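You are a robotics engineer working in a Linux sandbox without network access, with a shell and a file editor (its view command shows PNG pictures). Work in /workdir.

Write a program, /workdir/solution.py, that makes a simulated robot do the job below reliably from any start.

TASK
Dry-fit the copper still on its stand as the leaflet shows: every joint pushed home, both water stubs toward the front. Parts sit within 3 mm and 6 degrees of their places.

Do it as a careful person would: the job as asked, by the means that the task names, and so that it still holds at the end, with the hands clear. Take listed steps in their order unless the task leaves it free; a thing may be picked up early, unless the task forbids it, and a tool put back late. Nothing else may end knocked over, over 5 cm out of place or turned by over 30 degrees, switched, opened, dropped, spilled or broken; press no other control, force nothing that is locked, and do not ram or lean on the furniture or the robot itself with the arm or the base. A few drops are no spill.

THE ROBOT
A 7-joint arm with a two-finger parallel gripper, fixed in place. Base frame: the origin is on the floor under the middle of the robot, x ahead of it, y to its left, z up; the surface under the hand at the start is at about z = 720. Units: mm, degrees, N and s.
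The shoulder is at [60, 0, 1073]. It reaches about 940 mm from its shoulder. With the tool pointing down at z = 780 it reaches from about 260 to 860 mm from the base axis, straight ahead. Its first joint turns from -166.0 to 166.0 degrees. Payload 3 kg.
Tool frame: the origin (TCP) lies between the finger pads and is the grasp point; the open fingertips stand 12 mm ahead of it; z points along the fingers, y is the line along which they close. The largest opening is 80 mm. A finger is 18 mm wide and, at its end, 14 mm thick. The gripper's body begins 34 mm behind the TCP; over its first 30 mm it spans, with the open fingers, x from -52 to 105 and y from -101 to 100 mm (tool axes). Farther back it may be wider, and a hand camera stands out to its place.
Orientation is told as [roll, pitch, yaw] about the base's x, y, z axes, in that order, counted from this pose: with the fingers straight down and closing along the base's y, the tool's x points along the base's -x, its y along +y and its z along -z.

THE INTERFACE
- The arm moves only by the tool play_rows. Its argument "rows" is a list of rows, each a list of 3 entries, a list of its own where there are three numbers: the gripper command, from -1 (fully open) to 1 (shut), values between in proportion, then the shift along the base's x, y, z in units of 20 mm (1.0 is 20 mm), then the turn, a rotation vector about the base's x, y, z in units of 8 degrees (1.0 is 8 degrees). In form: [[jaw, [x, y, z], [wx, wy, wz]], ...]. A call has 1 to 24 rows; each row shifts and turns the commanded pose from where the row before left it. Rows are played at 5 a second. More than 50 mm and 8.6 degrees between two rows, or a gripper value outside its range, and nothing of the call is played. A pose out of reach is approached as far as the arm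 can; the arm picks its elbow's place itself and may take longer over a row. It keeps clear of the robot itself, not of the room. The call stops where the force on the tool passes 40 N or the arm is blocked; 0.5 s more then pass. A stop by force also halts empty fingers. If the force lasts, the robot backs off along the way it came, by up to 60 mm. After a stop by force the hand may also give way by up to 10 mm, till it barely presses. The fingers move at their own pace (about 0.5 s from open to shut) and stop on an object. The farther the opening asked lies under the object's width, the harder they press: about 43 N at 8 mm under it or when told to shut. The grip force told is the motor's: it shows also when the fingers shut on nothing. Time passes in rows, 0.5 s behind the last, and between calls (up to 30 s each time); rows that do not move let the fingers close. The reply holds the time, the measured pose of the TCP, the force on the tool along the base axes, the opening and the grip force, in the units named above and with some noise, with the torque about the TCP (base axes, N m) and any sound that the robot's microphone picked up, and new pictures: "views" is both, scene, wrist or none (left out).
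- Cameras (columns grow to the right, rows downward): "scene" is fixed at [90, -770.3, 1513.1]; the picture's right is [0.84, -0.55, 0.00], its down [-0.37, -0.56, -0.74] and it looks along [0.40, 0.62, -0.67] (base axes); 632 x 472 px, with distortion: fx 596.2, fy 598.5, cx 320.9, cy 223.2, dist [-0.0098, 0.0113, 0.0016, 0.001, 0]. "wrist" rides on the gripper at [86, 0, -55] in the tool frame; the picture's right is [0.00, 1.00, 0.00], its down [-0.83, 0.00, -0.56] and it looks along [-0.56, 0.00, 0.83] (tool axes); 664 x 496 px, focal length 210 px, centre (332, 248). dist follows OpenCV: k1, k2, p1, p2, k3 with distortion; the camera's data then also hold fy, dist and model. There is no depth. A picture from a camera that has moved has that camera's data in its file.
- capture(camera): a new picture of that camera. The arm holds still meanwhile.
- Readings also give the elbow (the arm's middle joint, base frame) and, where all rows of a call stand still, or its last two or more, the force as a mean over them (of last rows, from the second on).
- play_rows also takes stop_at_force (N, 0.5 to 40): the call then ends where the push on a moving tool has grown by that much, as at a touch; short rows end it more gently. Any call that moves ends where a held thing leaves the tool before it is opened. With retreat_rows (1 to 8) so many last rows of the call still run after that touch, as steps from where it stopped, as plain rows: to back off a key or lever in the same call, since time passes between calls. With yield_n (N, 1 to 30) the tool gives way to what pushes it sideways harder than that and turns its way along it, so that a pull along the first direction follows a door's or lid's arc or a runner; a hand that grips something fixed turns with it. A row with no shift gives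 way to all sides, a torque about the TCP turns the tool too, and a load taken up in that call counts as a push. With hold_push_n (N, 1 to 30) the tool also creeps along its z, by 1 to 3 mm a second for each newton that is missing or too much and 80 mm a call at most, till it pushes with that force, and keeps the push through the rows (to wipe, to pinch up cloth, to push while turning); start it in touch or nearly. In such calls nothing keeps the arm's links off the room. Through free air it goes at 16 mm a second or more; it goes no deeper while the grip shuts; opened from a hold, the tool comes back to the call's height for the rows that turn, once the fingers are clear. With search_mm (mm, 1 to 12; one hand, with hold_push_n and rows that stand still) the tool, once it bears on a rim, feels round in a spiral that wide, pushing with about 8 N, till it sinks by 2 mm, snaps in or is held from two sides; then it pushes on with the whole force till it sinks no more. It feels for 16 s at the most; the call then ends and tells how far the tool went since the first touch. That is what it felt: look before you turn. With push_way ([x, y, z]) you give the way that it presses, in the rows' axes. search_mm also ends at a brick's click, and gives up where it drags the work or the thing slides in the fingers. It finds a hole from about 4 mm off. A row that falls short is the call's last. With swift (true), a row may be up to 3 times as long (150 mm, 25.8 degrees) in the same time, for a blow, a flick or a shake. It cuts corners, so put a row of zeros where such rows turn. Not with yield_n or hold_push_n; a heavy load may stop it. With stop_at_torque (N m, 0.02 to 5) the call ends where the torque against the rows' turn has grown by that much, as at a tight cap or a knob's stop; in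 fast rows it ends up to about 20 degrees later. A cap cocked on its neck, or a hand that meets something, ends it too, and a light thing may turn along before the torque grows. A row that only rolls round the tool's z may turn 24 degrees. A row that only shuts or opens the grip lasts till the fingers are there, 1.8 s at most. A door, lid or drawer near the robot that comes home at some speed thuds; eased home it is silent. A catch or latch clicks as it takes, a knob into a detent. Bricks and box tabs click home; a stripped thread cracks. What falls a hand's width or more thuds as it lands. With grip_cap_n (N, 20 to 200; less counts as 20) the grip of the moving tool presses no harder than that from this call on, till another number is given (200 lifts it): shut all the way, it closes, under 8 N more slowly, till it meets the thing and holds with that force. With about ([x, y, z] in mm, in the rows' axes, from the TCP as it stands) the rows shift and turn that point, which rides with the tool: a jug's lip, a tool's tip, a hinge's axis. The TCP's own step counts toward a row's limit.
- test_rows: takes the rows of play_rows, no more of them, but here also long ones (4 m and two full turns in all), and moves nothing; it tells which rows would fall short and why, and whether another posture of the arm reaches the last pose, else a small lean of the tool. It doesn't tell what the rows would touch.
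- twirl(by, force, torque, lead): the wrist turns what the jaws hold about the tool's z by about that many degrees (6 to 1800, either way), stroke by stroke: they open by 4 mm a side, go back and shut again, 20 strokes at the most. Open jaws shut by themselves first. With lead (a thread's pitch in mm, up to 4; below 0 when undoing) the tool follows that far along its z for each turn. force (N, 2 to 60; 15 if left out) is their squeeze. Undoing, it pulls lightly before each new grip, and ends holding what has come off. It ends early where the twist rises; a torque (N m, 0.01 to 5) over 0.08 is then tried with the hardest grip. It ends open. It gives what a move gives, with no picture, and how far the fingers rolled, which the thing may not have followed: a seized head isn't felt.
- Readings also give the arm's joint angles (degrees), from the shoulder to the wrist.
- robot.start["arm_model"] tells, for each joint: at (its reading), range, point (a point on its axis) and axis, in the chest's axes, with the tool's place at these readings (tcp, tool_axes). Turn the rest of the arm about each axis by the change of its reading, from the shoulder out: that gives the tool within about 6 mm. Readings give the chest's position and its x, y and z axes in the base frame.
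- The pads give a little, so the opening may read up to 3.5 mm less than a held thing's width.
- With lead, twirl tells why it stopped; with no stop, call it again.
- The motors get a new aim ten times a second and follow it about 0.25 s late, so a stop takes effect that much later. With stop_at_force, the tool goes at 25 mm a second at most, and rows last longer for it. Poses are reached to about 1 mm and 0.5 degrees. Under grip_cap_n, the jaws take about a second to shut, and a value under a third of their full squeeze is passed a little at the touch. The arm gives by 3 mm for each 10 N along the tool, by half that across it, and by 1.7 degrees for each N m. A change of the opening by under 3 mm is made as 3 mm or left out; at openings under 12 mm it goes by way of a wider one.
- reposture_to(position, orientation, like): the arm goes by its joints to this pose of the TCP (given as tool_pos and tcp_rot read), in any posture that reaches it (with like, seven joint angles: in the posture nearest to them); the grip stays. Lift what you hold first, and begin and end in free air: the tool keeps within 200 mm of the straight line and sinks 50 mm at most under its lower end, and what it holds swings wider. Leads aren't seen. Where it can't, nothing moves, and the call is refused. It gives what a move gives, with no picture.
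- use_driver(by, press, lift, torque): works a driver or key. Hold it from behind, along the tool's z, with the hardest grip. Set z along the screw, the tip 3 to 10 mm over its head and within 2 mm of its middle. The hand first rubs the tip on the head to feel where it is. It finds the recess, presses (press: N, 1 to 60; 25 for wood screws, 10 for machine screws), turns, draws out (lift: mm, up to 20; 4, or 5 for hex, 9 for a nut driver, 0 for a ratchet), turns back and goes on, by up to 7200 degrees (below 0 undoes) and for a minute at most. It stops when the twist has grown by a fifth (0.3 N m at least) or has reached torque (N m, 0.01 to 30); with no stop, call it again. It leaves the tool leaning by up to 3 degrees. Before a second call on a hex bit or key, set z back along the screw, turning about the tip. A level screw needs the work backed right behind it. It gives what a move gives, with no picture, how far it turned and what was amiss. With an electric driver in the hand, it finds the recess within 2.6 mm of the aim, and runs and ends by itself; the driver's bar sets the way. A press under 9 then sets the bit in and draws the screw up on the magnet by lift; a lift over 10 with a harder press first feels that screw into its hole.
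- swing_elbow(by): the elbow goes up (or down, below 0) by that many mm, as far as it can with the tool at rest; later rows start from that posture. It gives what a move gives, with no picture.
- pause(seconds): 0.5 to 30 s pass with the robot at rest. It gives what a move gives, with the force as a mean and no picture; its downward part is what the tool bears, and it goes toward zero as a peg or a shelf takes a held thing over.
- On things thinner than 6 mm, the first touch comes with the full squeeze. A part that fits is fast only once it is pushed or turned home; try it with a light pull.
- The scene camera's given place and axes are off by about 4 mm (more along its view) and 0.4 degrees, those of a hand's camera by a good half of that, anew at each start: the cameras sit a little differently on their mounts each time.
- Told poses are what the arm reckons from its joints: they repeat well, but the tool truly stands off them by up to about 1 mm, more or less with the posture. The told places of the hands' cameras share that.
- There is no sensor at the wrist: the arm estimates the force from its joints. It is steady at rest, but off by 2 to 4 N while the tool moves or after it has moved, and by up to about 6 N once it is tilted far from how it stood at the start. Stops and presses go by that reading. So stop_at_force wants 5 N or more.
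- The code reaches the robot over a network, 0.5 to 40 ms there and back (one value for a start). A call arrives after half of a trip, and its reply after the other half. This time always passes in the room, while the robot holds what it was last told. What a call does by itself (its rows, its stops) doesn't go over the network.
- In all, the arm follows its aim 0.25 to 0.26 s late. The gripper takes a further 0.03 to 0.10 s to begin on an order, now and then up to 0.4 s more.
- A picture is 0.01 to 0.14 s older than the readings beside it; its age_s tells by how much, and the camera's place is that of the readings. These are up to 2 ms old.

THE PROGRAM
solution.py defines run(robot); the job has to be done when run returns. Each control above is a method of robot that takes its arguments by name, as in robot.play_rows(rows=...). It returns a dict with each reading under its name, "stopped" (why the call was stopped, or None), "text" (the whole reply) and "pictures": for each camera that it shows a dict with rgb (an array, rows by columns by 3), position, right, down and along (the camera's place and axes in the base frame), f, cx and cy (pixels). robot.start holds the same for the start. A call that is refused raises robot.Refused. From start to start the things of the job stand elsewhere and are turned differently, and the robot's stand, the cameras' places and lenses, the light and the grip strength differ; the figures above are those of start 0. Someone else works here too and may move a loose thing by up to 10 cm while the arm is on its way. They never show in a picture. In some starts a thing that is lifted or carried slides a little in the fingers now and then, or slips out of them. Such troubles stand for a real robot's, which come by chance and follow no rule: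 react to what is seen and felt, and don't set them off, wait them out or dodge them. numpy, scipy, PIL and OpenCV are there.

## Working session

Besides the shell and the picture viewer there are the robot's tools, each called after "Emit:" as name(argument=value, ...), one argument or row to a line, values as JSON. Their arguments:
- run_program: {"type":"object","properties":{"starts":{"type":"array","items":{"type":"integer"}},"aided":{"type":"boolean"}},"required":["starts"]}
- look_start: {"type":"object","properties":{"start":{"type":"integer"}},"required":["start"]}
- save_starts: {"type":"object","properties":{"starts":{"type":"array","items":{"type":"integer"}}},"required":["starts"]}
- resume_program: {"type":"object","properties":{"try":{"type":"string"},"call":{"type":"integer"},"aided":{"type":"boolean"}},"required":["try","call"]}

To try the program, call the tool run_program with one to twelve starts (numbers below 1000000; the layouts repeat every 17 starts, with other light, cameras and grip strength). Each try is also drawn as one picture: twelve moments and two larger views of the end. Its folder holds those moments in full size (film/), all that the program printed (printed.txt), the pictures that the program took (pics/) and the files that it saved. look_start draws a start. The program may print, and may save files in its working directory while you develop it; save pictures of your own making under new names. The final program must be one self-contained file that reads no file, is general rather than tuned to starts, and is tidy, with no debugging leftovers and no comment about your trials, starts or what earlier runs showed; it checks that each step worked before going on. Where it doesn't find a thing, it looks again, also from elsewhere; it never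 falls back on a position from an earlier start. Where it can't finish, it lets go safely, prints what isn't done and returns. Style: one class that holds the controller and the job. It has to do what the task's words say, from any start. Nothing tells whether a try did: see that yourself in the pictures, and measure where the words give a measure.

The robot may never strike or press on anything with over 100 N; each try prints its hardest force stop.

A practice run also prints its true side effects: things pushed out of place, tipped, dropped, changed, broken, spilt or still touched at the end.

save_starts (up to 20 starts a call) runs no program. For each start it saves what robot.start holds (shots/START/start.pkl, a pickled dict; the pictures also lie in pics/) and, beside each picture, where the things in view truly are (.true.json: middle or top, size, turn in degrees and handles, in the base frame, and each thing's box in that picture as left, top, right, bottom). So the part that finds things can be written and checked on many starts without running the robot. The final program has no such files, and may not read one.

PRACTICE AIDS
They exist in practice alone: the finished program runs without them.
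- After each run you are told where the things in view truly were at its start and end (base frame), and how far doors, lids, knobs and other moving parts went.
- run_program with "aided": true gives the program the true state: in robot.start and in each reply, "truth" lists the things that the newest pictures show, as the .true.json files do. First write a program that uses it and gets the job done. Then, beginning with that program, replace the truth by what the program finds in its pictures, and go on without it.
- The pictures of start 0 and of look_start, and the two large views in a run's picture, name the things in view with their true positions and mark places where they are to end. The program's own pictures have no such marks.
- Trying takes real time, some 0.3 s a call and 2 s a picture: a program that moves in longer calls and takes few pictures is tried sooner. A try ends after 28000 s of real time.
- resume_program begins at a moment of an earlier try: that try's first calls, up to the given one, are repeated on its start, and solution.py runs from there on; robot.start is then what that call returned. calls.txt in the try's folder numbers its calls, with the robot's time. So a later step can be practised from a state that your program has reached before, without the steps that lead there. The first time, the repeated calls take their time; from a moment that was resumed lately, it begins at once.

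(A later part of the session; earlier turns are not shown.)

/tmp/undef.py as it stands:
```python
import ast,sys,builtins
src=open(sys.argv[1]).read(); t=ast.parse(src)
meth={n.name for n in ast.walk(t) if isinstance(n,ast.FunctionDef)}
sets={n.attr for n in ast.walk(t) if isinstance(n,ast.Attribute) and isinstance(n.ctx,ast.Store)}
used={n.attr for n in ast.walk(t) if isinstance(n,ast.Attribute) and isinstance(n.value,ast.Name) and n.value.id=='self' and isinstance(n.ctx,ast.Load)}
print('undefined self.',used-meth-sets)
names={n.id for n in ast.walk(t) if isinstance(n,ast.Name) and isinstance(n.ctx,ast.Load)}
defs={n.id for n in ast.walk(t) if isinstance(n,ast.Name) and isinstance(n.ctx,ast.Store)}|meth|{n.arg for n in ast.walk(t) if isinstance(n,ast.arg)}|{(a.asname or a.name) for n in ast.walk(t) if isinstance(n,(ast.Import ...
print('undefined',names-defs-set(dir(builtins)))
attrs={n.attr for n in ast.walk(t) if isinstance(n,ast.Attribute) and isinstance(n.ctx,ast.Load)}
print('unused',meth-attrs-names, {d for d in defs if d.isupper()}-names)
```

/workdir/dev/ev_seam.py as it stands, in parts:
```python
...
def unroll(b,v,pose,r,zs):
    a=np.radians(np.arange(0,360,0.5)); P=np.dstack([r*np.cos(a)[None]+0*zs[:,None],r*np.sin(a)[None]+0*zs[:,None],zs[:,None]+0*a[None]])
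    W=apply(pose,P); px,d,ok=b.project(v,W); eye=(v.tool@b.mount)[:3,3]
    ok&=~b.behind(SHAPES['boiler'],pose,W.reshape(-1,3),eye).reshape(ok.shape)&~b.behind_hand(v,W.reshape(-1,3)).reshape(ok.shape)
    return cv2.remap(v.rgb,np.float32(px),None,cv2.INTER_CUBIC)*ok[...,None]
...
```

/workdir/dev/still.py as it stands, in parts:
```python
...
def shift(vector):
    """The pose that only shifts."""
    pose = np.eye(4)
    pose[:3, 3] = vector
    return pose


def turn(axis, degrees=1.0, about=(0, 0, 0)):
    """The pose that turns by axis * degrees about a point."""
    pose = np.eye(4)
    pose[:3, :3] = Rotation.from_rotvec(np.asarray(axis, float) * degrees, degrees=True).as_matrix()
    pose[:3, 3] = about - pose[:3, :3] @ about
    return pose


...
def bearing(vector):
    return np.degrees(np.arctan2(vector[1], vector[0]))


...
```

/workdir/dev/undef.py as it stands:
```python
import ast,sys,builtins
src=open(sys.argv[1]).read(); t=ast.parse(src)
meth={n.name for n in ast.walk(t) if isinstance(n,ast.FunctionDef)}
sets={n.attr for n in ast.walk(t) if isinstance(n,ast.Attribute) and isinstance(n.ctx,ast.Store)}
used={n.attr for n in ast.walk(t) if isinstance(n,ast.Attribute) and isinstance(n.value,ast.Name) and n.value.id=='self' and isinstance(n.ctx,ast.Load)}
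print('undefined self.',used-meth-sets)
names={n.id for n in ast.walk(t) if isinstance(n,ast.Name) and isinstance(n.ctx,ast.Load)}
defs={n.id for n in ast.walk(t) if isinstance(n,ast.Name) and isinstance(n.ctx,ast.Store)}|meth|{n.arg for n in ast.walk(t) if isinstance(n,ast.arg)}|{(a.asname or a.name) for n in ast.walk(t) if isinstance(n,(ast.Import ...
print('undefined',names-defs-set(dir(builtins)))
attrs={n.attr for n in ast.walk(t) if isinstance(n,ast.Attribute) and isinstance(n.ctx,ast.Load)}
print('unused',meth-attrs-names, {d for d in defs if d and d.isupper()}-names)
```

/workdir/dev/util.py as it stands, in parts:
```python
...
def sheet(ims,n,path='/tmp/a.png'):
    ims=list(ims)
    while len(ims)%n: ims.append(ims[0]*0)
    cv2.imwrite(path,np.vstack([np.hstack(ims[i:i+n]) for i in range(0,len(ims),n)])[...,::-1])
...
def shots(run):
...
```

```bash
cd /workdir; cat dev/src/60_job.py; cat dev/tail.py; cat /tmp/gr.py; cat dev/ev_seam.py
```

```text
    # ---------------------------------------------------------------- keeping track of the parts

    def survey(self):
        """Finds the kit and all its parts, and the camera's true place on the hand."""
        self.parts, self.opening = [], 80.0
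        self.glide(shift(max(1, 1090 - self.tool[2, 3]) * Z) @ self.tool, pace=40)
        self.find_kit(look_round=self.tries[SURVEY] > 1)
        guess, views = self.kit[:3, 3], self.overview()
        quality = self.calibrate(views)
        self.say("kit", quality)  #D
        if quality < (CLEAR if self.tries[SURVEY] < 4 else SEEN):
            self.mount, self.false_lead = CAMERA_MOUNT, guess
            raise Setback("the stand was not found")
        self.find_parts(views, KIT)
        self.calibrate_closely(views)
        for part in self.parts:  #D
            self.say("found", part.kind, part.score, part=(part.kind, part.pose))  #D
        self.done.add(SURVEY)
        for part in self.parts:
            part.doubted = part.score < SURE
        if self.missing() or any(part.doubted for part in self.parts):
            self.take_stock(views)

    def calibrate_closely(self, views):
        """Fits the camera's place on the hand and the socket's place from four sides."""
        top, back = apply(self.kit, SOCKET_AT + 75 * Z), bearing(self.kit[:3, 1])
        close = [self.look_from(self.viewpoints(top, 130, back + way, slant, (off, 30)))
                 for way, slant, off in ((80, 35, 35), (0, 60, 25), (0, 10, 45), (-80, 35, 35))]
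        kit, quality = self.fit(SOCKET, self.kit, views + close, (5, 5, 5, 0.02, 0.02, 0.02),
                                self.kit @ shift(SOCKET_AT), (8, *CLOSE_BLURS), self.scenery()[1:], calibrate=True)
        self.say("calibrated", quality, *difference(self.kit, kit), *difference(CAMERA_MOUNT, self.mount), apply(kit, SOCKET_AT))  #D
        if quality < SEEN:
            raise Setback("the stand's socket was not found")
        self.clutter = apply(kit @ inv(self.kit), self.clutter)
        self.move_kit(kit)

    def move_kit(self, kit):
        """Takes over a new pose of the kit, and of the parts with it."""
        for part in self.parts:
            part.pose = kit @ inv(self.kit) @ part.pose
        self.kit = kit

    def missing(self):
        return list((Counter(KIT) - Counter(part.kind for part in self.parts)).elements())

    def look_round(self, point, distance, slant):
        """Pictures of a place from three sides."""
        back = bearing(self.kit[:3, 1]) + 15 * (sum(self.tries.values()) % 3 - 1)
        return [self.look_from(self.viewpoints(point, distance, back + way, slant)) for way in (-60, 0, 60)]

    def take_stock(self, views=None):
        """Looks over the table, forgets what is no longer in its place and searches for it."""
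        views = views or self.overview(swing=20 * (sum(self.tries.values()) % 3 - 1))
        kit, quality = self.fit(STAND, self.kit, views, (10, 10, 0.1, 0.02, 0.02, 2), None, CLOSE_BLURS,
                                self.scenery()[1:])
        self.say("kit again", quality, *difference(self.kit, kit))  #D
        if quality > SEEN and norm(kit[:2, 3] - self.kit[:2, 3]) > 3:
            self.move_kit(kit)
        gone = [part for part in self.parts if not part.placed and (part.doubted or self.is_gone(part, views, 520))]
        for index, part in sorted(self.fitted.items(), reverse=True):
            if any(index in STEPS[other].bases for other in self.fitted):
                continue
            if part.doubted or self.is_gone(part, views, 520):
                gone.append(self.fitted.pop(index))
                self.done -= {index, CHECK}
        self.parts = [part for part in self.parts if not any(part is other for other in gone)]
        known, wanted = len(self.parts), self.missing()
        guesses = self.find_parts(views, wanted)
        self.say("stock: gone", [part.kind for part in gone], "found", [(part.kind, round(float(part.score), 2)) for part in guesses])  #D
        unsure = [part for part in guesses if part.score < SURE]
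        if unsure or self.missing():
            for part in (unsure + [part for part in gone if part.kind in self.missing()])[:3]:
                views = views + self.look_round(np.r_[self.surface(part).mean(0)[:2], self.kit[2, 3]], 250, 25)
            self.parts = self.parts[:known]
            self.find_parts(views, wanted, self.upset)
        for part in self.parts[known:]:
            part.renewed = any(norm(part.pose[:3, 3] - other.pose[:3, 3]) < 10 for other in gone)
            self.say("found", part.kind, part.score, part.pose[:3, 3], part.pose[:3, 2], part=(part.kind, part.pose))  #D
        self.say("missing", self.missing())  #D

    # ---------------------------------------------------------------- the job

    def seat(self, index):
        """Where a step's part belongs, by the parts that carry it as they really stand."""
        step = STEPS[index]
        bases = [self.fitted[base] for base in step.bases]
        base = bases[0].pose if bases else self.kit
        if index in THREADED:
            base = aligning(Z, base[:3, 2], base[:3, 3]) @ shift(base[:3, 3] - self.kit[:3, 3]) @ self.kit
        pose = base @ step.place
        if index == SWAN_NECK:
            riser = self.top(bases[0])
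            heading = turn(Z, bearing(apply(self.kit, SOCKET_AT) - riser))
            pose = shift(riser - step.gates[0] * Z) @ heading @ shift(SWAN_ENDS[1])
        elif len(bases) > 1:
            pose = shift(pose[:3, 2] * (self.top(bases[1])[2] - step.gates[1] - pose[2, 3])) @ pose
        out = pose[:3, 2] * (1 if pose[2, 2] > -0.5 else -1)
        return Record(index=index, kind=step.kind, bases=bases, pose=pose, out=out, gates=step.gates,
                      keyed=step.kind == "tee")

    @staticmethod
    def mouth(seat):
        """Points round the rims that a part meets first on the way to its seat."""
        points = apply(seat.pose, SHAPES[seat.kind].points)
        along = points @ seat.out
        return points[along < along.min() + 0.5] + seat.gates[0] * seat.out

    def choose(self, seat):
        """The loose part that rests most nearly as it has to sit."""
        def misfit(part):
            rise = abs(part.pose[2, 2]) if part.kind in REVERSIBLE else part.pose[2, 2]
            return abs(rise - seat.pose[2, 2]) + norm(part.pose[:3, 3] - seat.pose[:3, 3]) / 5000

        loose = [part for part in self.parts if part.kind == seat.kind and not part.placed]
        if not loose:
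            raise Setback(f"no {seat.kind} was found")
        return min(loose, key=misfit)

    @staticmethod
    def rests(seat):
        """The ways to set a seat's part down from which it can be brought to the seat, the best first."""
        rise, lying = seat.pose[2, 2], ON_ITS_SIDE.get(seat.kind, [LYING])
        return lying if seat.kind == "pipe" or abs(rise) < 0.5 else [UPRIGHT if rise > 0 else UPSIDE_DOWN, *lying]

    def bring(self, index):
        """Picks a step's part up and fits it; where no one grip does both, it is put down on the way."""
        seat = self.seat(index)
        part = self.choose(seat)
        plan = self.plan(part, [seat])
        if plan and seat.keyed and plan.spin and abs(part.pose[2, 2]) > 0.9:
            self.twist(part, -wrap(plan.spin))
            plan = self.plan(part, [seat])
        if plan:
            self.say("plan", STEPS[index].name, plan.cost, plan.hold.pose[:3, 3], plan.hold.pose[:3, 2], plan.spin)  #D
            self.pick(part, plan)
            self.place(index, plan)
            return
        for rest in [*self.rests(seat), (inv(self.kit) @ part.pose)]:
            if plan := self.plan(part, self.free_seats(part, rest)[:12:5], makeshift=True):
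                self.say("staging", STEPS[index].name, plan.cost, plan.hold.pose[:3, 3], plan.hold.pose[:3, 2], angle(rest[:3, 2], Z))  #D
                self.pick(part, plan)
                self.set_down([rest])
                return
        self.shove(part)
        self.take_stock()

    def inspect(self, index, part, views):
        """Fits a part at its seat, or caught on the rim before it; tells how well it is seen there."""
        seat = self.seat(index)
        home = spun_like(seat.pose, part.pose)
        rim = 0 if index == LOWER_TEE else seat.gates[-1]
        pose, quality = self.best_turned(part.kind, part.pose, views, self.scenery(part),
                                         lambda start: self.fit_placed(part, start, views))
        starts = [(home, False, 0.02), (shift(rim * seat.out) @ home, False, 0.05),
                  (shift(rim / 2 * seat.out) @ home, True, 0.07)]
        if quality < SEEN and seat.keyed:
            starts += [(start @ turn(Z, spin), False, 0.05) for start, *_ in starts[:2] for spin in range(30, 360, 30)]
        fits = [(pose, quality)]
        for start, askew, handicap in starts:
            pose, quality = self.fit_placed(part, start, views, askew)
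            fits.append((pose, quality - handicap))
        pose, quality = max(fits, key=lambda fit: fit[1])
        self.say("inspect", STEPS[index].name, tuple(fit[1] for fit in fits[:4]), *difference(seat.pose, pose), part=(part.kind, pose))  #D
        if quality > SEEN:
            part.pose = pose
        return quality

    def is_home(self, index):
        """Whether a part, as last measured, is on its seat and points the right way."""
        part, seat = self.fitted[index], self.seat(index)
        ends = SWAN_ENDS if index == SWAN_NECK else np.zeros((1, 3))
        along = (apply(part.pose, ends) - seat.pose[:3, 3]) @ seat.out
        askew = abs(wrap(bearing(part.pose[:3, 2 if index in WATER_STUBS else 0]) - bearing(-self.kit[:3, 1])))
        return along.max() < 2.4 and norm(part.pose[:3, 3] - seat.pose[:3, 3]) < 5 and askew <= FACING.get(index, 180)

    def verify(self, index, views):
        """Measures a part that has been fitted; the step is done if it is home or will not get any nearer."""
        part = self.fitted[index]
        for base in self.seat(index).bases if index in THREADED + WATER_STUBS else ():
            self.measure(base, views)
        if self.inspect(index, part, views) < SEEN or index == BOILER:
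            views = self.look_round(self.surface(part).mean(0), 170, 55)
            part.doubted = self.inspect(index, part, views) < SEEN
        if part.doubted:
            raise Setback(f"the {part.kind} is not on its seat")
        if index == BOILER:
            self.find_seam(part, views)
        part.home = self.is_home(index)
        part.misses += not part.home
        if part.home or part.misses > (7 if index == BOILER else 3):
            self.done.add(index)
            self.tried = []
        if not part.home: self.say("NOT HOME", STEPS[index].name)  #D

    def do_step(self, index):
        if index in self.fitted and index not in (BOILER, *THREADED, *WATER_STUBS):
            self.fitted.pop(index).placed = False
        if index in self.fitted:
            self.reseat(index)
        else:
            self.bring(index)
        if index in self.fitted:
            self.verify(index, self.look_across(self.surface(self.fitted[index])))

    def check_still(self):
        """Looks the whole still over, and reopens the steps of water stubs that have shifted."""
        back = bearing(self.kit[:3, 1])
        views = [self.look_from(self.viewpoints(apply(self.kit, (95, -25, height)), 160, back + way, 55))
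                 for way, height in ((60, 120), (60, 250), (-10, 250), (-10, 120))]
        if any(self.is_gone(part, views) for part in self.parts):
            raise Setback("a part has left its seat")
        self.done.add(CHECK)
        for index in WATER_STUBS:
            self.done.remove(index)
            self.verify(index, views)
            if index not in self.done:
                self.done.discard(CHECK)

    def recover(self, index):
        """Frees the hand after a setback and finds out how things stand."""
        part, bumped = self.held, self.reading["stopped"]
        self.upset |= bool(part or bumped)
        if part and self.is_holding() and not part.placed:
            self.set_down(self.rests(self.seat(index)))
        else:
            if part:
                self.held, part.pose, part.doubted = None, self.tool @ part.in_hand, True
                if not part.placed:
                    part.pose = shift((self.kit[2, 3] - self.surface(part)[:, 2].min()) * Z) @ part.pose
            self.set_fingers(self.reading["width"] + 20)
            cloud = self.obstacles(without=[other for other in self.parts if other is part])
            for retreat in (shift(-HOVER * self.aim[:3, 2]), shift(HOVER * Z)):
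                if self.is_free([retreat @ self.aim], 10, cloud):
                    self.glide(retreat @ self.aim, pace=12)
        for part in self.parts:
            if part.doubted and 0 <= index < CHECK and part.kind == STEPS[index].kind:
                self.look_on_seat(index, part)
        if index == CHECK or bumped or self.missing() or any(part.doubted for part in self.parts):
            self.take_stock()

    def look_on_seat(self, index, part):
        """Finds out whether a part that was lost over its seat has come to rest there."""
        seat = self.seat(index)
        if part is self.fitted.get(index) or (not part.placed and index not in self.fitted and norm(
                np.cross(part.pose[:3, 3] - seat.pose[:3, 3], seat.out)) < 15):
            part.pose = spun_like(seat.pose, part.pose)
            views = self.look_round(self.surface(part).mean(0), 170, 55)
            if self.inspect(index, part, views) > SEEN + 0.1:
                self.fitted[index], part.placed, part.doubted = part, True, False
                self.verify(index, views)

    def next_step(self):
        return min(set(range(SURVEY, CHECK + 1)) - self.done, default=None)

    def build(self):
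        """Does the steps in their order, each until it is seen to be done."""
        trouble = None
        while (index := self.next_step()) is not None and self.tries[index] < ATTEMPTS:
            self.tries[index] += 1
            try:
                if trouble and index != SURVEY:
                    self.recover(index)
                elif index == SURVEY:
                    self.survey()
                elif index == CHECK:
                    self.check_still()
                else:
                    self.do_step(index)
                trouble = None
                self.checkpoint()  #D
            except (Setback, ValueError, self.robot.Refused) as error:
                self.say("SETBACK", type(error).__name__ * (type(error) is not Setback), error)  #D
                trouble = error
        self.leave(index)
        undone = [step.name for i, step in enumerate(STEPS) if i not in self.done or not self.fitted[i].home]
        if undone:
            print("Not done:", ", ".join(undone), f"({trouble})" if trouble else "")
        else:
            print("The still is dry-fitted.")

    def leave(self, index):
        """Puts down what the hand may still hold, and takes the hand away from the still."""
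        try:
            if self.held and self.is_holding() and not self.held.placed:
                self.set_down(self.rests(self.seat(index)))
            elif self.held:
                self.let_go()
            if self.parts:
                self.look_from(self.viewpoints(apply(self.kit, (300, -90, 0)), 450, bearing(self.kit[:3, 1]), 12))
        except (Setback, self.robot.Refused) as error:
            print("The hand could not be cleared:", error)

    def say(self, *words, **more):  #D
        pass  #D

    def checkpoint(self):  #D
        pass  #D


def run(robot):
    StillBuilder(robot).build()


RESUME = None
UPTO = None
INJECT = None
#STATE


def run(robot):
    import pickle, time, base64, traceback
    np.set_printoptions(precision=2, suppress=True, linewidth=220)
    names = {'riveted copper boiler':'boiler','vapour cone':'cone','still collar':'collar','still cap':'cap','column tube':'column','column reducer':'reducer','copper stub':'stub','long condenser pipe':'pipe','water jacket':'jacket','jacket tee':'tee','swan neck':'swan neck'}
    logf = open("log.txt", "w")
    t0 = time.time()
    rng = np.random.default_rng(int(robot.start['pictures']['wrist']['rgb'].sum()) if robot.start.get('pictures') and 'wrist' in robot.start['pictures'] else 0)

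    class Spy:
        calls, trace, countdown, dropped = 0, [], None, set()
        truth = robot.start.get("truth") or []
        start, Refused = robot.start, robot.Refused
        def __getattr__(self, name):
            def call(**kw):
                drop = False
                if Spy.countdown is not None and (name == "reposture_to" or name == "play_rows" and "stop_at_force" not in kw and sum(norm(row[1]) for row in kw["rows"]) > 0.8):
                    drop, Spy.countdown = Spy.countdown == 0, (Spy.countdown - 1 if Spy.countdown else None)
                if drop:
                    rows = kw.get("rows") or [[1, [0, 0, 0], [0, 0, 0]]] * 3
                    k = int(rng.integers(min(2, len(rows) - 1), min(len(rows), 15)))
                    jaw = max(-1, 1 - (b.reading["width"] + 24) / 40)
                    rows = rows[:k] + [[jaw, row[1], row[2]] for row in rows[k:k + 2]] + [[jaw, [0, 0, 0], [0, 0, 0]]] * 2 + [[1, [0, 0, 0], [0, 0, 0]]] * 4
                    r = dict(robot.play_rows(rows=rows)); r["stopped"] = "injected drop at %s" % np.round(apply(inv(b.kit), r["tool_pos"]))
                else:
                    r = getattr(robot, name)(**kw)
                Spy.calls += 1
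                Spy.trace.append((Spy.calls, name, {k: v for k, v in kw.items() if k != "rows"}, {k: r.get(k) for k in ("t", "joint angles", "tool_pos", "tcp_rot", "contact_force", "width", "stopped")}))
                if r.get("truth") and r.get("pictures"): Spy.truth = r["truth"]
                if r.get("stopped") and "as much as was asked" not in r["stopped"]: print("   STOP", Spy.calls, r["stopped"], file=logf)
                extra = [l for l in r["text"].split("\n") if "sound" in l or "heard" in l or "click" in l or "thud" in l]
                if extra: print("   SOUND", Spy.calls, extra, file=logf)
                return r
            return call

    class Dev(StillBuilder):
        shots = []
        def say(self, *words, part=None):
            text = " ".join(f"{w:.2f}" if isinstance(w, float) else str(np.round(w, 2)) if isinstance(w, (np.ndarray, tuple)) else str(w) for w in words)
            if part and Spy.truth:
                pts = apply(part[1], SHAPES[part[0]].points); local = SHAPES[part[0]].points
                c = apply(part[1], (local.min(0) + local.max(0)) / 2)
                same = [t for t in Spy.truth if names.get(t["name"]) == part[0]]
                if same:
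                    t = min(same, key=lambda t: norm(c - t["centre"]))
                    text += f" | est-true {c - t['centre']} yaw {t['yaw']}/{bearing(part[1][:3,0]):.0f} tilt {t.get('tilt')}/{angle(part[1][:3,2], Z):.1f}"
            print(f"[{Spy.calls} {self.reading['t']:.0f}s {time.time()-t0:.0f}r v{len(self.shots)}]", text, "F", np.round(self.reading["contact_force"], 0), file=logf, flush=True)
        def pick(self, part, plan):
            self.picking = True
            try: super().pick(part, plan)
            finally: self.picking = False
        def grip(self, part, plan):
            Spy.countdown = None
            super().grip(part, plan)
            index = self.next_step()
            if INJECT and getattr(self, "picking", False) and index not in Spy.dropped and rng.random() < INJECT.get(index, INJECT.get("all", 0)):
                Spy.dropped.add(index)
                Spy.countdown = 0 if rng.random() < INJECT.get("first", 0.45) else int(rng.integers(1, 5))
        def let_go(self):
            Spy.countdown = None
            super().let_go()
        def snap(self):
            r = self.robot.capture(camera="wrist")
            view = self.view(r["pictures"]["wrist"], self.reading)
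            pic = dict(r["pictures"]["wrist"]); pic["rgb"] = cv2.imencode(".png", pic["rgb"])[1]
            self.shots.append(dict(pic=pic, reading={k: v for k, v in self.reading.items() if k != "pictures"}, truth=r.get("truth"), state=self.state(), call=Spy.calls))
            return view
        def state(self):
            return pickle.dumps({k: getattr(self, k) for k in ("kit", "mount", "parts", "fitted", "done", "tries", "held", "tones", "aim", "opening", "upset")} | {"clutter": np.float16(self.clutter)})
        def checkpoint(self):
            n = len(self.done) - 1
            pickle.dump((Spy.calls, self.state()), open(f"state{n}.pkl", "wb"))
            self.say("=== checkpoint", n)
            if UPTO is not None and n >= UPTO: raise KeyboardInterrupt

    if RESUME and "wrist" not in (robot.start.get("pictures") or {}):
        Spy.start = dict(robot.start, pictures=robot.capture(camera="wrist")["pictures"]); Spy.calls += 1
    if RESUME:
        Spy.start = dict(RESUME["start"], **{k: v for k, v in Spy.start.items()})
    b = Dev(Spy())
    if RESUME:
        Spy.calls += RESUME["calls"]
        vars(b).update(pickle.loads(base64.b64decode(RESUME["state"]))); b.clutter = np.float64(b.clutter)
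    try:
        if "experiment" in globals(): experiment(b)
        else: b.build()
    except KeyboardInterrupt:
        pass
    except Exception:
        traceback.print_exc(file=logf); print(traceback.format_exc()[-300:])
    finally:
        pickle.dump(dict(shots=Dev.shots, trace=Spy.trace, start={k: Spy.start[k] for k in ("arm_model", "chest position")}), open("shots.pkl", "wb"))
        for t in (Spy.truth or []): print("TRUTH", t["name"], t["centre"], t["yaw"], t["tilt"], t["foot_top_z"], file=logf)
        print("fitted", len(b.fitted), "t", b.reading["t"], "real", round(time.time() - t0), "pics", len(Dev.shots))
        logf.close()
import sys,re,os; sys.path.insert(0,'/workdir/dev')
from util import *
rows=[]
for r in sorted(glob.glob('/workdir/runs/02[01567]_start*')):
    if not os.path.exists(r+'/shots.pkl'): continue
    d=pickle.load(open(r+'/shots.pkl','rb')); S=d['shots']
    if len(S)<20: continue
    b=builder(0); V=[]
    for i in (2,3,14,15):
        S[i]['pic']['rgb']=cv2.imdecode(S[i]['pic']['rgb'],1); V.append(b.view(S[i]['pic'],S[i]['reading']))
    hp=[(v.rgb.mean(2)-cv2.GaussianBlur(v.rgb.mean(2),(0,0),2))[460:490,50:600].ravel() for v in V]
    L=open(r+'/log.txt').read()
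    kit=float(re.findall(r'\] kit (\d\.\d\d)',L)[-1])
    q=[(float(m[2]),m[1]) for m in re.finditer(r'measure ([a-z ]+) (\d\.\d\d)',L) if float(m[2])>.3]
    ins=[(max(map(float,m[2].split())),m[1]) for m in re.finditer(r'inspect ([a-z ]+) \[(.*?)\]',L)]
    rows.append((np.mean([(v.faint-2.5)/.8 for v in V]),os.path.basename(r),hp[0].std(),np.corrcoef(hp[0],hp[1])[0,1],S[2]['pic']['rgb'][:300].mean(),kit,np.median([x[0] for x in q]),min(q),min(ins)))
for r in sorted(rows): print('%.2f %s hp %.1f corr %.2f lum %.0f kit %.2f med %.2f %s %s'%r)
import sys; sys.path.insert(0,'/workdir/dev')
from util import *
def unroll(b,v,pose,r,zs):
    a=np.radians(np.arange(0,360,0.5)); P=np.dstack([r*np.cos(a)[None]+0*zs[:,None],r*np.sin(a)[None]+0*zs[:,None],zs[:,None]+0*a[None]])
    W=apply(pose,P); px,d,ok=b.project(v,W); eye=(v.tool@b.mount)[:3,3]
    ok&=~b.behind(SHAPES['boiler'],pose,W.reshape(-1,3),eye).reshape(ok.shape)&~b.behind_hand(v,W.reshape(-1,3)).reshape(ok.shape)
    return cv2.remap(v.rgb,np.float32(px),None,cv2.INTER_CUBIC)*ok[...,None]
if __name__=='__main__':
  ims=[]
  for run in sys.argv[1:]:
    b,at,S=shots(run)
    i0=[i for i,s in enumerate(S) if 0 in pickle.loads(s['state'])['fitted']][0]
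    at(i0+2); pose=b.fitted[0].pose; t=[t for t in S[i0]['truth'] if 'boiler' in t['name']][0]
    pose=shift(pose[:3,3])@turn(Z,t['yaw']-90+180)
    for i in (i0,i0+1):
        v=at(i)
        ims.append(np.clip(np.hstack([unroll(b,v,pose,r,np.arange(85,0,-.5)) for r in (60.2,58.4)])*1.5,0,255).astype(np.uint8))
  sheet(ims,1)
```

```bash
cd /workdir; cat dev/util.py; sed -i "s/    kit=float(re.findall/    if '] kit 0' not in L or 'inspect' not in L: continue\n    kit=float(re.findall/" /tmp/gr.py; timeout 550 python3 /tmp/gr.py 2>&1 | cut -c1-140
```

```text
import sys,json,pickle,time,glob; sys.path.insert(0,'/workdir/dev')
from still import *
np.set_printoptions(precision=2,suppress=True,linewidth=200)
def start(s): return pickle.load(open(f'/workdir/shots/{s}/start.pkl','rb'))
def builder(s,cls=None): return (cls or StillBuilder)(Record(start=start(s),Refused=RuntimeError))
def things(s):
    out=[]
    for c in ('scene','wrist'):
        for t in json.load(open(f'/workdir/shots/{s%17}/pics/000_{c}.true.json'))['things']:
            if not any(o['name']==t['name'] and o['centre']==t['centre'] for o in out): out.append(t)
    return out
def true_kit(s):
    T=things(s);p=[t for t in T if t['name']=='long condenser pipe'][0]
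    K=turn(Z,p['yaw']);o=np.array([*p['centre'][:2],732])-apply(K,(295,75,0))
    k=inv(K)@shift(o);l=k[:3,3];l[:2]=np.round(l[:2]/5)*5 if p['yaw']==-90 else l[:2]
    return shift(apply(K,l))@K
def sheet(ims,n,path='/tmp/a.png'):
    ims=list(ims)
    while len(ims)%n: ims.append(ims[0]*0)
    cv2.imwrite(path,np.vstack([np.hstack(ims[i:i+n]) for i in range(0,len(ims),n)])[...,::-1])
def draw(b,v,items,N=400,pad=12,label='',others=()):
    ms=[m for m in (b.edges(body,T,v,3,others) for body,T in items) if m]
    o=np.zeros((N,N,3),np.uint8)
    if not ms: return o
    uv=np.concatenate([m.pixels for m in ms]);lo=np.maximum(uv.min(0)-pad,0).astype(int);hi=(uv.max(0)+pad).astype(int)
    im=np.clip(v.rgb[lo[1]:hi[1],lo[0]:hi[0]],0,255).astype(np.uint8);K=N/max(im.shape[:2])
    im=cv2.resize(im,None,fx=K,fy=K,interpolation=cv2.INTER_CUBIC)
    for m in ms:
        r,w=b.match(m,np.zeros(len(m.points)),.7)
        for p,ww in zip((m.pixels-lo+.5)*K-.5,w): cv2.circle(im,(int(p[0]*16),int(p[1]*16)),13,(0,255,0) if ww>.4 else (0,120,255),-1,cv2.LINE_AA,4)
    o[:im.shape[0],:im.shape[1]]=im[:N,:N];cv2.putText(o,label,(4,14),0,.5,(255,255,0),1);return o
def survey(s):
    d=pickle.load(open(glob.glob(f'/workdir/runs/0[01][890]_start{s}/survey.pkl')[0],'rb'))
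    b=StillBuilder(Record(start=d['start'],Refused=RuntimeError)); b.kit=d['kit']
    return b,[b.view(p,r) for p,r,t in d['views']],d
KIND={'riveted copper boiler':'boiler','vapour cone':'cone','still collar':'collar','still cap':'cap','column tube':'column','column reducer':'reducer','copper stub':'stub','long condenser pipe':'pipe','water jacket':'jacket','jacket tee':'tee','swan neck':'swan neck'}
def all_things(s,d=None):
    d=d or survey(s)[2];out=[]
    for t in things(s)+[t for p,r,T in d['views'] for t in T]:
        if not any(o['name']==t['name'] and norm(np.subtract(o['centre'],t['centre']))<8 for o in out): out.append(t)
    return out
def shots(run):
    d=pickle.load(open(glob.glob(f'/workdir/runs/{run}*')[0]+'/shots.pkl','rb'))
    for s in d['shots']: s['pic']['rgb']=cv2.imdecode(s['pic']['rgb'],1)
    s=d['shots'][0]; st=dict(s['reading'],pictures=dict(wrist=s['pic']),**d['start'])
    b=StillBuilder(Record(start=st,Refused=RuntimeError))
    def at(i,state=None):
        s=d['shots'][i]; vars(b).update(pickle.loads(s['state'])); b.clutter=np.float64(b.clutter); b.reading=s['reading']
        return b.view(s['pic'],s['reading'])
    return b,at,d['shots']
def err(kind,pose,truth):
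    local=SHAPES[kind].points;c=apply(pose,(local.min(0)+local.max(0))/2)
    same=[t for t in truth if KIND.get(t['name'])==kind]
    return c-min(same,key=lambda t:norm(c-t['centre']))['centre'] if same else np.full(3,np.nan)
0.84 026_start164 hp 0.5 corr 0.01 lum 127 kit 0.65 med 0.57 (0.39, 'tee') (0.42, 'lower water stub')
0.87 027_start165 hp 0.6 corr 0.00 lum 109 kit 0.73 med 0.66 (0.46, 'tee') (0.49, 'lower water stub')
0.87 025_start148 hp 0.6 corr 0.01 lum 108 kit 0.64 med 0.54 (0.4, 'tee') (0.42, 'lower water stub')
0.89 025_start141 hp 0.6 corr 0.01 lum 130 kit 0.69 med 0.62 (0.48, 'swan neck') (0.52, 'lower water stub')
0.90 021_start134 hp 0.6 corr 0.00 lum 127 kit 0.76 med 0.56 (0.55, 'boiler') (0.61, 'boiler')
0.91 027_start170 hp 0.6 corr -0.02 lum 107 kit 0.78 med 0.74 (0.55, 'tee') (0.57, 'boiler')
0.95 020_start123 hp 0.6 corr -0.01 lum 123 kit 0.70 med 0.60 (0.46, 'tee') (0.46, 'lower water stub')
0.96 025_start145 hp 0.7 corr 0.00 lum 118 kit 0.70 med 0.67 (0.46, 'tee') (0.48, 'lower water stub')
0.97 025_start147 hp 0.7 corr 0.01 lum 138 kit 0.75 med 0.69 (0.51, 'tee') (0.49, 'boiler')
0.98 021_start138 hp 0.6 corr 0.00 lum 124 kit 0.80 med 0.67 (0.64, 'boiler') (0.61, 'boiler')
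0.99 027_start172 hp 0.8 corr -0.00 lum 115 kit 0.79 med 0.71 (0.54, 'tee') (0.56, 'boiler')
0.99 025_start146 hp 0.6 corr 0.00 lum 105 kit 0.74 med 0.69 (0.53, 'tee') (0.47, 'lower water stub')
1.04 027_start173 hp 0.8 corr 0.01 lum 119 kit 0.81 med 0.76 (0.58, 'tee') (0.66, 'boiler')
1.04 026_start154 hp 0.8 corr -0.01 lum 106 kit 0.77 med 0.72 (0.52, 'tee') (0.54, 'lower water stub')
1.08 020_start124 hp 0.8 corr 0.02 lum 108 kit 0.78 med 0.73 (0.59, 'boiler') (0.6, 'collar')
1.10 021_start136 hp 1.0 corr -0.02 lum 113 kit 0.75 med 0.61 (0.57, 'boiler') (0.56, 'boiler')
1.12 026_start159 hp 0.9 corr -0.00 lum 123 kit 0.71 med 0.64 (0.46, 'tee') (0.46, 'lower water stub')
1.14 021_start135 hp 1.0 corr -0.00 lum 92 kit 0.70 med 0.60 (0.53, 'boiler') (0.56, 'boiler')
1.14 025_start151 hp 1.0 corr -0.01 lum 110 kit 0.70 med 0.61 (0.45, 'stub') (0.51, 'lower water stub')
1.15 020_start122 hp 0.9 corr 0.02 lum 126 kit 0.69 med 0.63 (0.49, 'tee') (0.48, 'lower water stub')
1.15 027_start175 hp 0.8 corr 0.01 lum 131 kit 0.78 med 0.75 (0.56, 'tee') (0.64, 'collar')
1.26 026_start163 hp 1.2 corr 0.00 lum 105 kit 0.73 med 0.67 (0.5, 'stub') (0.47, 'upper tee')
1.27 025_start149 hp 1.0 corr -0.01 lum 99 kit 0.68 med 0.58 (0.41, 'tee') (0.41, 'lower water stub')
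1.28 021_start137 hp 1.0 corr 0.01 lum 121 kit 0.69 med 0.64 (0.63, 'boiler') (0.47, 'boiler')
1.35 021_start139 hp 1.1 corr 0.01 lum 119 kit 0.75 med 0.72 (0.56, 'boiler') (0.61, 'boiler')
1.38 026_start153 hp 1.0 corr -0.01 lum 110 kit 0.81 med 0.74 (0.59, 'tee') (0.52, 'boiler')
1.38 027_start174 hp 1.1 corr -0.03 lum 123 kit 0.78 med 0.75 (0.59, 'tee') (0.6, 'lower water stub')
1.39 021_start133 hp 1.3 corr -0.00 lum 110 kit 0.68 med 0.57 (0.51, 'boiler') (0.52, 'boiler')
1.44 026_start160 hp 1.2 corr 0.02 lum 138 kit 0.72 med 0.65 (0.37, 'cone') (0.45, 'lower water stub')
1.48 027_start162 hp 1.3 corr 0.01 lum 103 kit 0.77 med 0.74 (0.58, 'tee') (0.59, 'lower water stub')
1.48 026_start162 hp 1.3 corr 0.01 lum 104 kit 0.77 med 0.74 (0.59, 'boiler') (0.6, 'collar')
1.50 020_start131 hp 1.3 corr 0.02 lum 116 kit 0.71 med 0.63 (0.4, 'jacket') (0.46, 'lower water stub')
1.51 027_start166 hp 1.3 corr -0.00 lum 104 kit 0.77 med 0.71 (0.52, 'tee') (0.58, 'lower water stub')
1.61 025_start150 hp 1.4 corr 0.01 lum 128 kit 0.79 med 0.71 (0.59, 'column') (0.6, 'lower water stub')
1.63 027_start169 hp 1.4 corr 0.01 lum 99 kit 0.80 med 0.77 (0.59, 'tee') (0.61, 'lower water stub')
1.64 027_start168 hp 1.7 corr -0.01 lum 92 kit 0.74 med 0.67 (0.36, 'jacket') (0.52, 'lower water stub')
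1.65 020_start121 hp 1.5 corr 0.01 lum 130 kit 0.79 med 0.73 (0.38, 'pipe') (0.57, 'lower water stub')
1.70 026_start155 hp 1.5 corr -0.01 lum 125 kit 0.73 med 0.67 (0.52, 'tee') (0.49, 'lower water stub')
1.71 025_start144 hp 1.4 corr -0.00 lum 104 kit 0.74 med 0.69 (0.52, 'tee') (0.53, 'lower water stub')
1.83 020_start132 hp 1.6 corr -0.02 lum 126 kit 0.69 med 0.62 (0.47, 'cap') (0.23, 'swan neck')
1.83 025_start142 hp 1.6 corr 0.00 lum 108 kit 0.74 med 0.70 (0.5, 'tee') (0.55, 'collar')
1.85 020_start130 hp 1.8 corr 0.01 lum 99 kit 0.75 med 0.70 (0.53, 'tee') (0.51, 'lower water stub')
1.91 026_start157 hp 1.7 corr -0.01 lum 106 kit 0.78 med 0.73 (0.55, 'tee') (0.62, 'upper water stub')
1.92 020_start126 hp 1.9 corr 0.05 lum 118 kit 0.74 med 0.71 (0.55, 'tee') (0.58, 'boiler')
1.94 027_start167 hp 1.9 corr -0.02 lum 126 kit 0.61 med 0.57 (0.4, 'cap') (0.44, 'lower water stub')
1.97 026_start156 hp 1.9 corr 0.00 lum 122 kit 0.71 med 0.60 (0.46, 'tee') (0.48, 'lower water stub')
1.97 020_start125 hp 1.7 corr 0.01 lum 119 kit 0.75 med 0.64 (0.52, 'tee') (0.21, 'upper water stub')
2.03 026_start158 hp 1.9 corr -0.00 lum 130 kit 0.64 med 0.59 (0.44, 'tee') (0.42, 'lower water stub')
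2.03 020_start129 hp 1.8 corr 0.00 lum 103 kit 0.79 med 0.71 (0.46, 'swan neck') (0.59, 'lower water stub')
2.04 026_start161 hp 2.0 corr 0.02 lum 99 kit 0.72 med 0.71 (0.53, 'boiler') (0.51, 'lower water stub')
2.06 020_start128 hp 1.9 corr 0.01 lum 107 kit 0.70 med 0.64 (0.41, 'cap') (0.49, 'lower water stub')
2.07 025_start143 hp 2.1 corr 0.01 lum 103 kit 0.72 med 0.68 (0.5, 'tee') (0.48, 'lower water stub')
2.15 025_start152 hp 1.8 corr 0.00 lum 136 kit 0.66 med 0.66 (0.52, 'tee') (0.48, 'boiler')
2.27 027_start171 hp 2.2 corr 0.00 lum 99 kit 0.60 med 0.52 (0.38, 'stub') (0.38, 'boiler')
2.51 020_start127 hp 2.2 corr -0.00 lum 105 kit 0.69 med 0.67 (0.51, 'tee') (0.52, 'lower water stub')
```

```bash
cd /workdir; for r in 167 171; do echo == $r; grep -E "seam|inspect boiler|NOT HOME b" runs/027_start$r/log.txt | cut -c1-170; done; cat dev/mk.py dev/final.py
```

```text
== 167
[108 178s 315r v26] inspect boiler [0.61 0.59 0.29 0.54] [0.7  0.23 0.19] [-0.    0.01 45.02] F [0. 1. 1.]
[125 201s 336r v29] inspect boiler [0.47 0.45 0.15 0.4 ] [ 0.8   0.03 -0.09] [-0.08  0.02 45.02] F [0. 1. 0.]
[125 201s 336r v29] seam 0.60 194.98 F [0. 1. 0.]
[125 201s 336r v29] NOT HOME boiler F [0. 1. 0.]
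[146 229s 372r v33] inspect boiler [0.54 0.52 0.2  0.47] [ 0.84 -0.14 -0.05] [0.02 0.03 0.02] F [-1. -1. -0.]
[163 251s 406r v36] inspect boiler [0.52 0.5  0.15 0.46] [ 1.03 -0.44  0.12] [-0.05  0.07  0.02] F [-1.  1. -0.]
[163 251s 406r v36] seam 0.53 194.98 F [-1.  1. -0.]
[163 251s 406r v36] NOT HOME boiler F [-1.  1. -0.]
[183 280s 460r v40] inspect boiler [0.54 0.52 0.14 0.47] [ 0.   -0.77  0.41] [-0.05 -0.03  0.02] F [-0.  0.  1.]
[204 308s 493r v43] inspect boiler [0.46 0.44 0.14 0.39] [-0.08 -0.56 -0.08] [-0.    0.04  0.02] F [-1.  2.  1.]
[204 308s 493r v43] seam 0.79 194.98 F [-1.  2.  1.]
[204 308s 493r v43] NOT HOME boiler F [-1.  2.  1.]
[224 336s 542r v47] inspect boiler [0.53 0.51 0.19 0.46] [ 0.81 -0.26  0.17] [0.03 0.01 0.02] F [-1.  1. -0.]
[243 360s 568r v50] inspect boiler [0.54 0.52 0.15 0.47] [ 1.05 -0.69 -0.  ] [-0.1   0.05  0.02] F [-2.  0. -0.]
[243 360s 568r v50] seam 0.44 194.98 F [-2.  0. -0.]
[243 360s 568r v50] NOT HOME boiler F [-2.  0. -0.]
[264 388s 612r v54] inspect boiler [0.54 0.52 0.19 0.47] [ 0.82 -0.1   0.14] [0.01 0.01 0.22] F [-1.  1.  0.]
[281 410s 634r v57] inspect boiler [0.49 0.47 0.15 0.42] [ 1.14 -0.29 -0.02] [-0.02  0.08  0.22] F [-1.  2.  2.]
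[281 410s 634r v57] seam 0.62 194.98 F [-1.  2.  2.]
[281 410s 634r v57] NOT HOME boiler F [-1.  2.  2.]
[303 440s 675r v61] inspect boiler [0.57 0.56 0.15 0.51] [ 0.09 -0.74  0.2 ] [ 0.02 -0.03 -0.08] F [-1.  1.  1.]
[325 467s 697r v64] inspect boiler [0.49 0.47 0.16 0.42] [-0.05 -0.62  0.09] [-0.02  0.06 -0.08] F [-0.  2.  1.]
[325 467s 697r v64] seam 0.90 -27.10 F [-0.  2.  1.]
[325 467s 697r v64] NOT HOME boiler F [-0.  2.  1.]
[349 496s 727r v68] inspect boiler [0.5  0.48 0.15 0.44] [-0.19  0.47  0.14] [-0.19  0.09 -0.18] F [-1. -0. -1.]
[370 520s 747r v71] inspect boiler [0.53 0.51 0.16 0.46] [-0.14  0.65 -0.02] [-0.15  0.1  -0.18] F [-1.  1.  1.]
[370 520s 747r v71] seam 0.78 194.98 F [-1.  1.  1.]
[370 520s 747r v71] NOT HOME boiler F [-1.  1.  1.]
[391 549s 786r v75] inspect boiler [0.52 0.5  0.19 0.45] [ 0.27 -0.27  0.12] [0.05 0.08 0.12] F [-4. -0. -0.]
[408 572s 808r v78] inspect boiler [0.49 0.47 0.14 0.41] [ 0.64 -0.42 -0.04] [0.02 0.09 0.12] F [-2.  0. -0.]
[408 572s 808r v78] seam 0.59 194.98 F [-2.  0. -0.]
[408 572s 808r v78] NOT HOME boiler F [-2.  0. -0.]
== 171
[118 223s 369r v29] inspect boiler [0.4  0.37 0.14 0.33] [-0.25  0.01  0.63] [ -0.18   0.26 -15.  ] F [-0.  1. -0.]
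[137 246s 401r v32] inspect boiler [0.46 0.44 0.17 0.39] [ 0.51  0.07 -0.  ] [ -0.2    0.13 -15.  ] F [ 0.  0. -1.]
[137 246s 401r v32] seam 0.78 195.01 F [ 0.  0. -1.]
[137 246s 401r v32] NOT HOME boiler F [ 0.  0. -1.]
[160 276s 459r v36] inspect boiler [0.53 0.5  0.19 0.46] [0.18 0.75 0.25] [0.24 0.13 0.09] F [-2. -1. -1.]
[178 301s 489r v39] inspect boiler [0.38 0.37 0.12 0.32] [ 0.99  0.17 -0.1 ] [-0.03  0.13  0.09] F [-0. -1.  0.]
[178 301s 489r v39] seam 0.97 15.10 F [-0. -1.  0.]
[178 301s 489r v39] NOT HOME boiler F [-0. -1.  0.]
[203 332s 539r v43] inspect boiler [0.47 0.45 0.13 0.4 ] [-0.3   0.21  0.22] [-0.2   0.16  0.09] F [-1. -2.  0.]
[220 352s 562r v46] inspect boiler [0.45 0.43 0.14 0.38] [-0.03  0.12 -0.07] [-0.24  0.14  0.09] F [ 0. -0. -1.]
[220 352s 562r v46] seam 0.80 195.01 F [ 0. -0. -1.]
[220 352s 562r v46] NOT HOME boiler F [ 0. -0. -1.]
[243 383s 611r v50] inspect boiler [0.49 0.47 0.18 0.42] [ 0.1  -0.17  0.47] [0.2  0.16 0.09] F [-2.  0. -1.]
[258 404s 633r v53] inspect boiler [0.45 0.44 0.16 0.39] [ 0.85 -0.97 -0.11] [-0.15  0.05  0.09] F [ 0. -1.  1.]
[258 404s 633r v53] seam 0.61 195.01 F [ 0. -1.  1.]
[258 404s 633r v53] NOT HOME boiler F [ 0. -1.  1.]
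[280 434s 674r v57] inspect boiler [0.5  0.48 0.17 0.43] [0.2  0.1  0.35] [ 0.2   0.08 -0.11] F [-2. -2. -1.]
[297 457s 693r v60] inspect boiler [0.39 0.37 0.12 0.32] [ 0.91 -0.5  -0.1 ] [-0.05  0.1  -0.11] F [-1.  0. -2.]
[297 457s 693r v60] seam 0.65 195.01 F [-1.  0. -2.]
[297 457s 693r v60] NOT HOME boiler F [-1.  0. -2.]
[316 484s 729r v64] inspect boiler [0.49 0.46 0.17 0.42] [0.14 0.32 0.29] [0.15 0.15 0.09] F [-0. -0.  0.]
[331 504s 748r v67] inspect boiler [0.44 0.43 0.16 0.38] [ 0.97 -0.36 -0.03] [-0.12  0.12  0.09] F [ 1.  1. -0.]
[331 504s 748r v67] seam 0.69 195.01 F [ 1.  1. -0.]
[331 504s 748r v67] NOT HOME boiler F [ 1.  1. -0.]
[351 532s 791r v71] inspect boiler [0.53 0.5  0.17 0.46] [-0.17  0.01  0.08] [ 0.16  0.2  -0.01] F [-2.  1.  0.]
[367 555s 813r v74] inspect boiler [0.46 0.45 0.17 0.4 ] [ 0.7  -0.89 -0.15] [-0.11  0.07 -0.01] F [-0. -0. -0.]
[367 555s 813r v74] seam 0.58 195.01 F [-0. -0. -0.]
[367 555s 813r v74] NOT HOME boiler F [-0. -0. -0.]
[387 582s 851r v78] inspect boiler [0.51 0.48 0.16 0.44] [0.11 0.28 0.26] [ 0.15  0.2  -0.01] F [-3. -0. -1.]
[405 607s 880r v81] inspect boiler [0.4  0.38 0.11 0.33] [ 0.93 -0.62  0.06] [-0.12  0.19 -0.01] F [-2. -0. -1.]
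[405 607s 880r v81] seam 0.44 195.01 F [-2. -0. -1.]
[405 607s 880r v81] NOT HOME boiler F [-2. -0. -1.]
# mk.py [upto=N] [from=RUNDIR:STEP] [exp=file] : builds solution.py with the dev tail
import sys,pickle,base64,subprocess,glob
a=dict(x.split('=') for x in sys.argv[1:])
subprocess.run('cd /workdir; cat dev/src/*.py > dev/still.py',shell=True)
t=open('/workdir/dev/tail.py').read()
if 'upto' in a: t=t.replace('UPTO = None','UPTO = '+a['upto'])
if 'inject' in a: t=t.replace('INJECT = None','INJECT = '+a['inject'])
if 'from' in a:
    d,k=a['from'].split(':'); d=glob.glob(f'/workdir/runs/{d}*')[0]
    calls,state=pickle.load(open(f'{d}/state{k}.pkl','rb'))
    st=pickle.load(open(f'{d}/shots.pkl','rb'))['start']
    t=t.replace('#STATE','RESUME = '+repr(dict(calls=calls,state=base64.b64encode(state),start=st)))
    print('resume',d.split('/')[-1],'call',calls)
open('/workdir/solution.py','w').write(open('/workdir/dev/still.py').read()+t+(open(a['exp']).read() if 'exp' in a else ''))
subprocess.run('python3 -m py_compile /workdir/solution.py',shell=True)
# final.py [OUT]: builds the clean program (no dev tail, no #D lines)
import glob,re,sys,subprocess
s=''.join(open(f).read() for f in sorted(glob.glob('/workdir/dev/src/*.py')))
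s='\n'.join(l for l in s.split('\n') if not l.rstrip().endswith('#D'))
s=re.sub(r'\n{4,}','\n\n\n',s); s=re.sub(r'\n{3,}(    )',r'\n\n\1',s)
out=sys.argv[1] if len(sys.argv)>1 else '/workdir/solution.py'
open(out,'w').write(s.rstrip('\n')+'\n')
compile(s,out,'exec'); assert 'say(' not in s and 'checkpoint' not in s and '#D' not in s
print(out,len(s.split('\n')),'lines; longest',max(map(len,s.split('\n'))))
subprocess.run(['python3','/workdir/dev/undef.py',out])
```

```bash
cd /workdir; cat > /tmp/s1.py <<'E'
import sys; sys.path.insert(0,'/workdir/dev')
from util import *
from ev_seam import unroll
ims=[]
for run,idx in (('027_start171',(29,30,31,36,37,38,43,44,45)),('027_start167',(40,41,42,68,69,70))):
    b,at,S=shots(run)
    for i in idx:
        v=at(i); pose=b.fitted[0].pose
        pose=shift(pose[:3,3])@turn(Z,bearing(b.kit[:3,1]))
        u=np.clip(unroll(b,v,pose,60.4,np.arange(85,0,-.5))*1.8,0,255).astype(np.uint8); cv2.putText(u,f'{run} {i}',(4,14),0,.5,(255,255,0),1)
        ims.append(u)
sheet(ims,2)
sheet([np.clip(at(i).rgb,0,255).astype(np.uint8) for i in (68,69,70,66)],2,'/tmp/b.png')
E
python3 /tmp/s1.py
```

```text
(no output)
```

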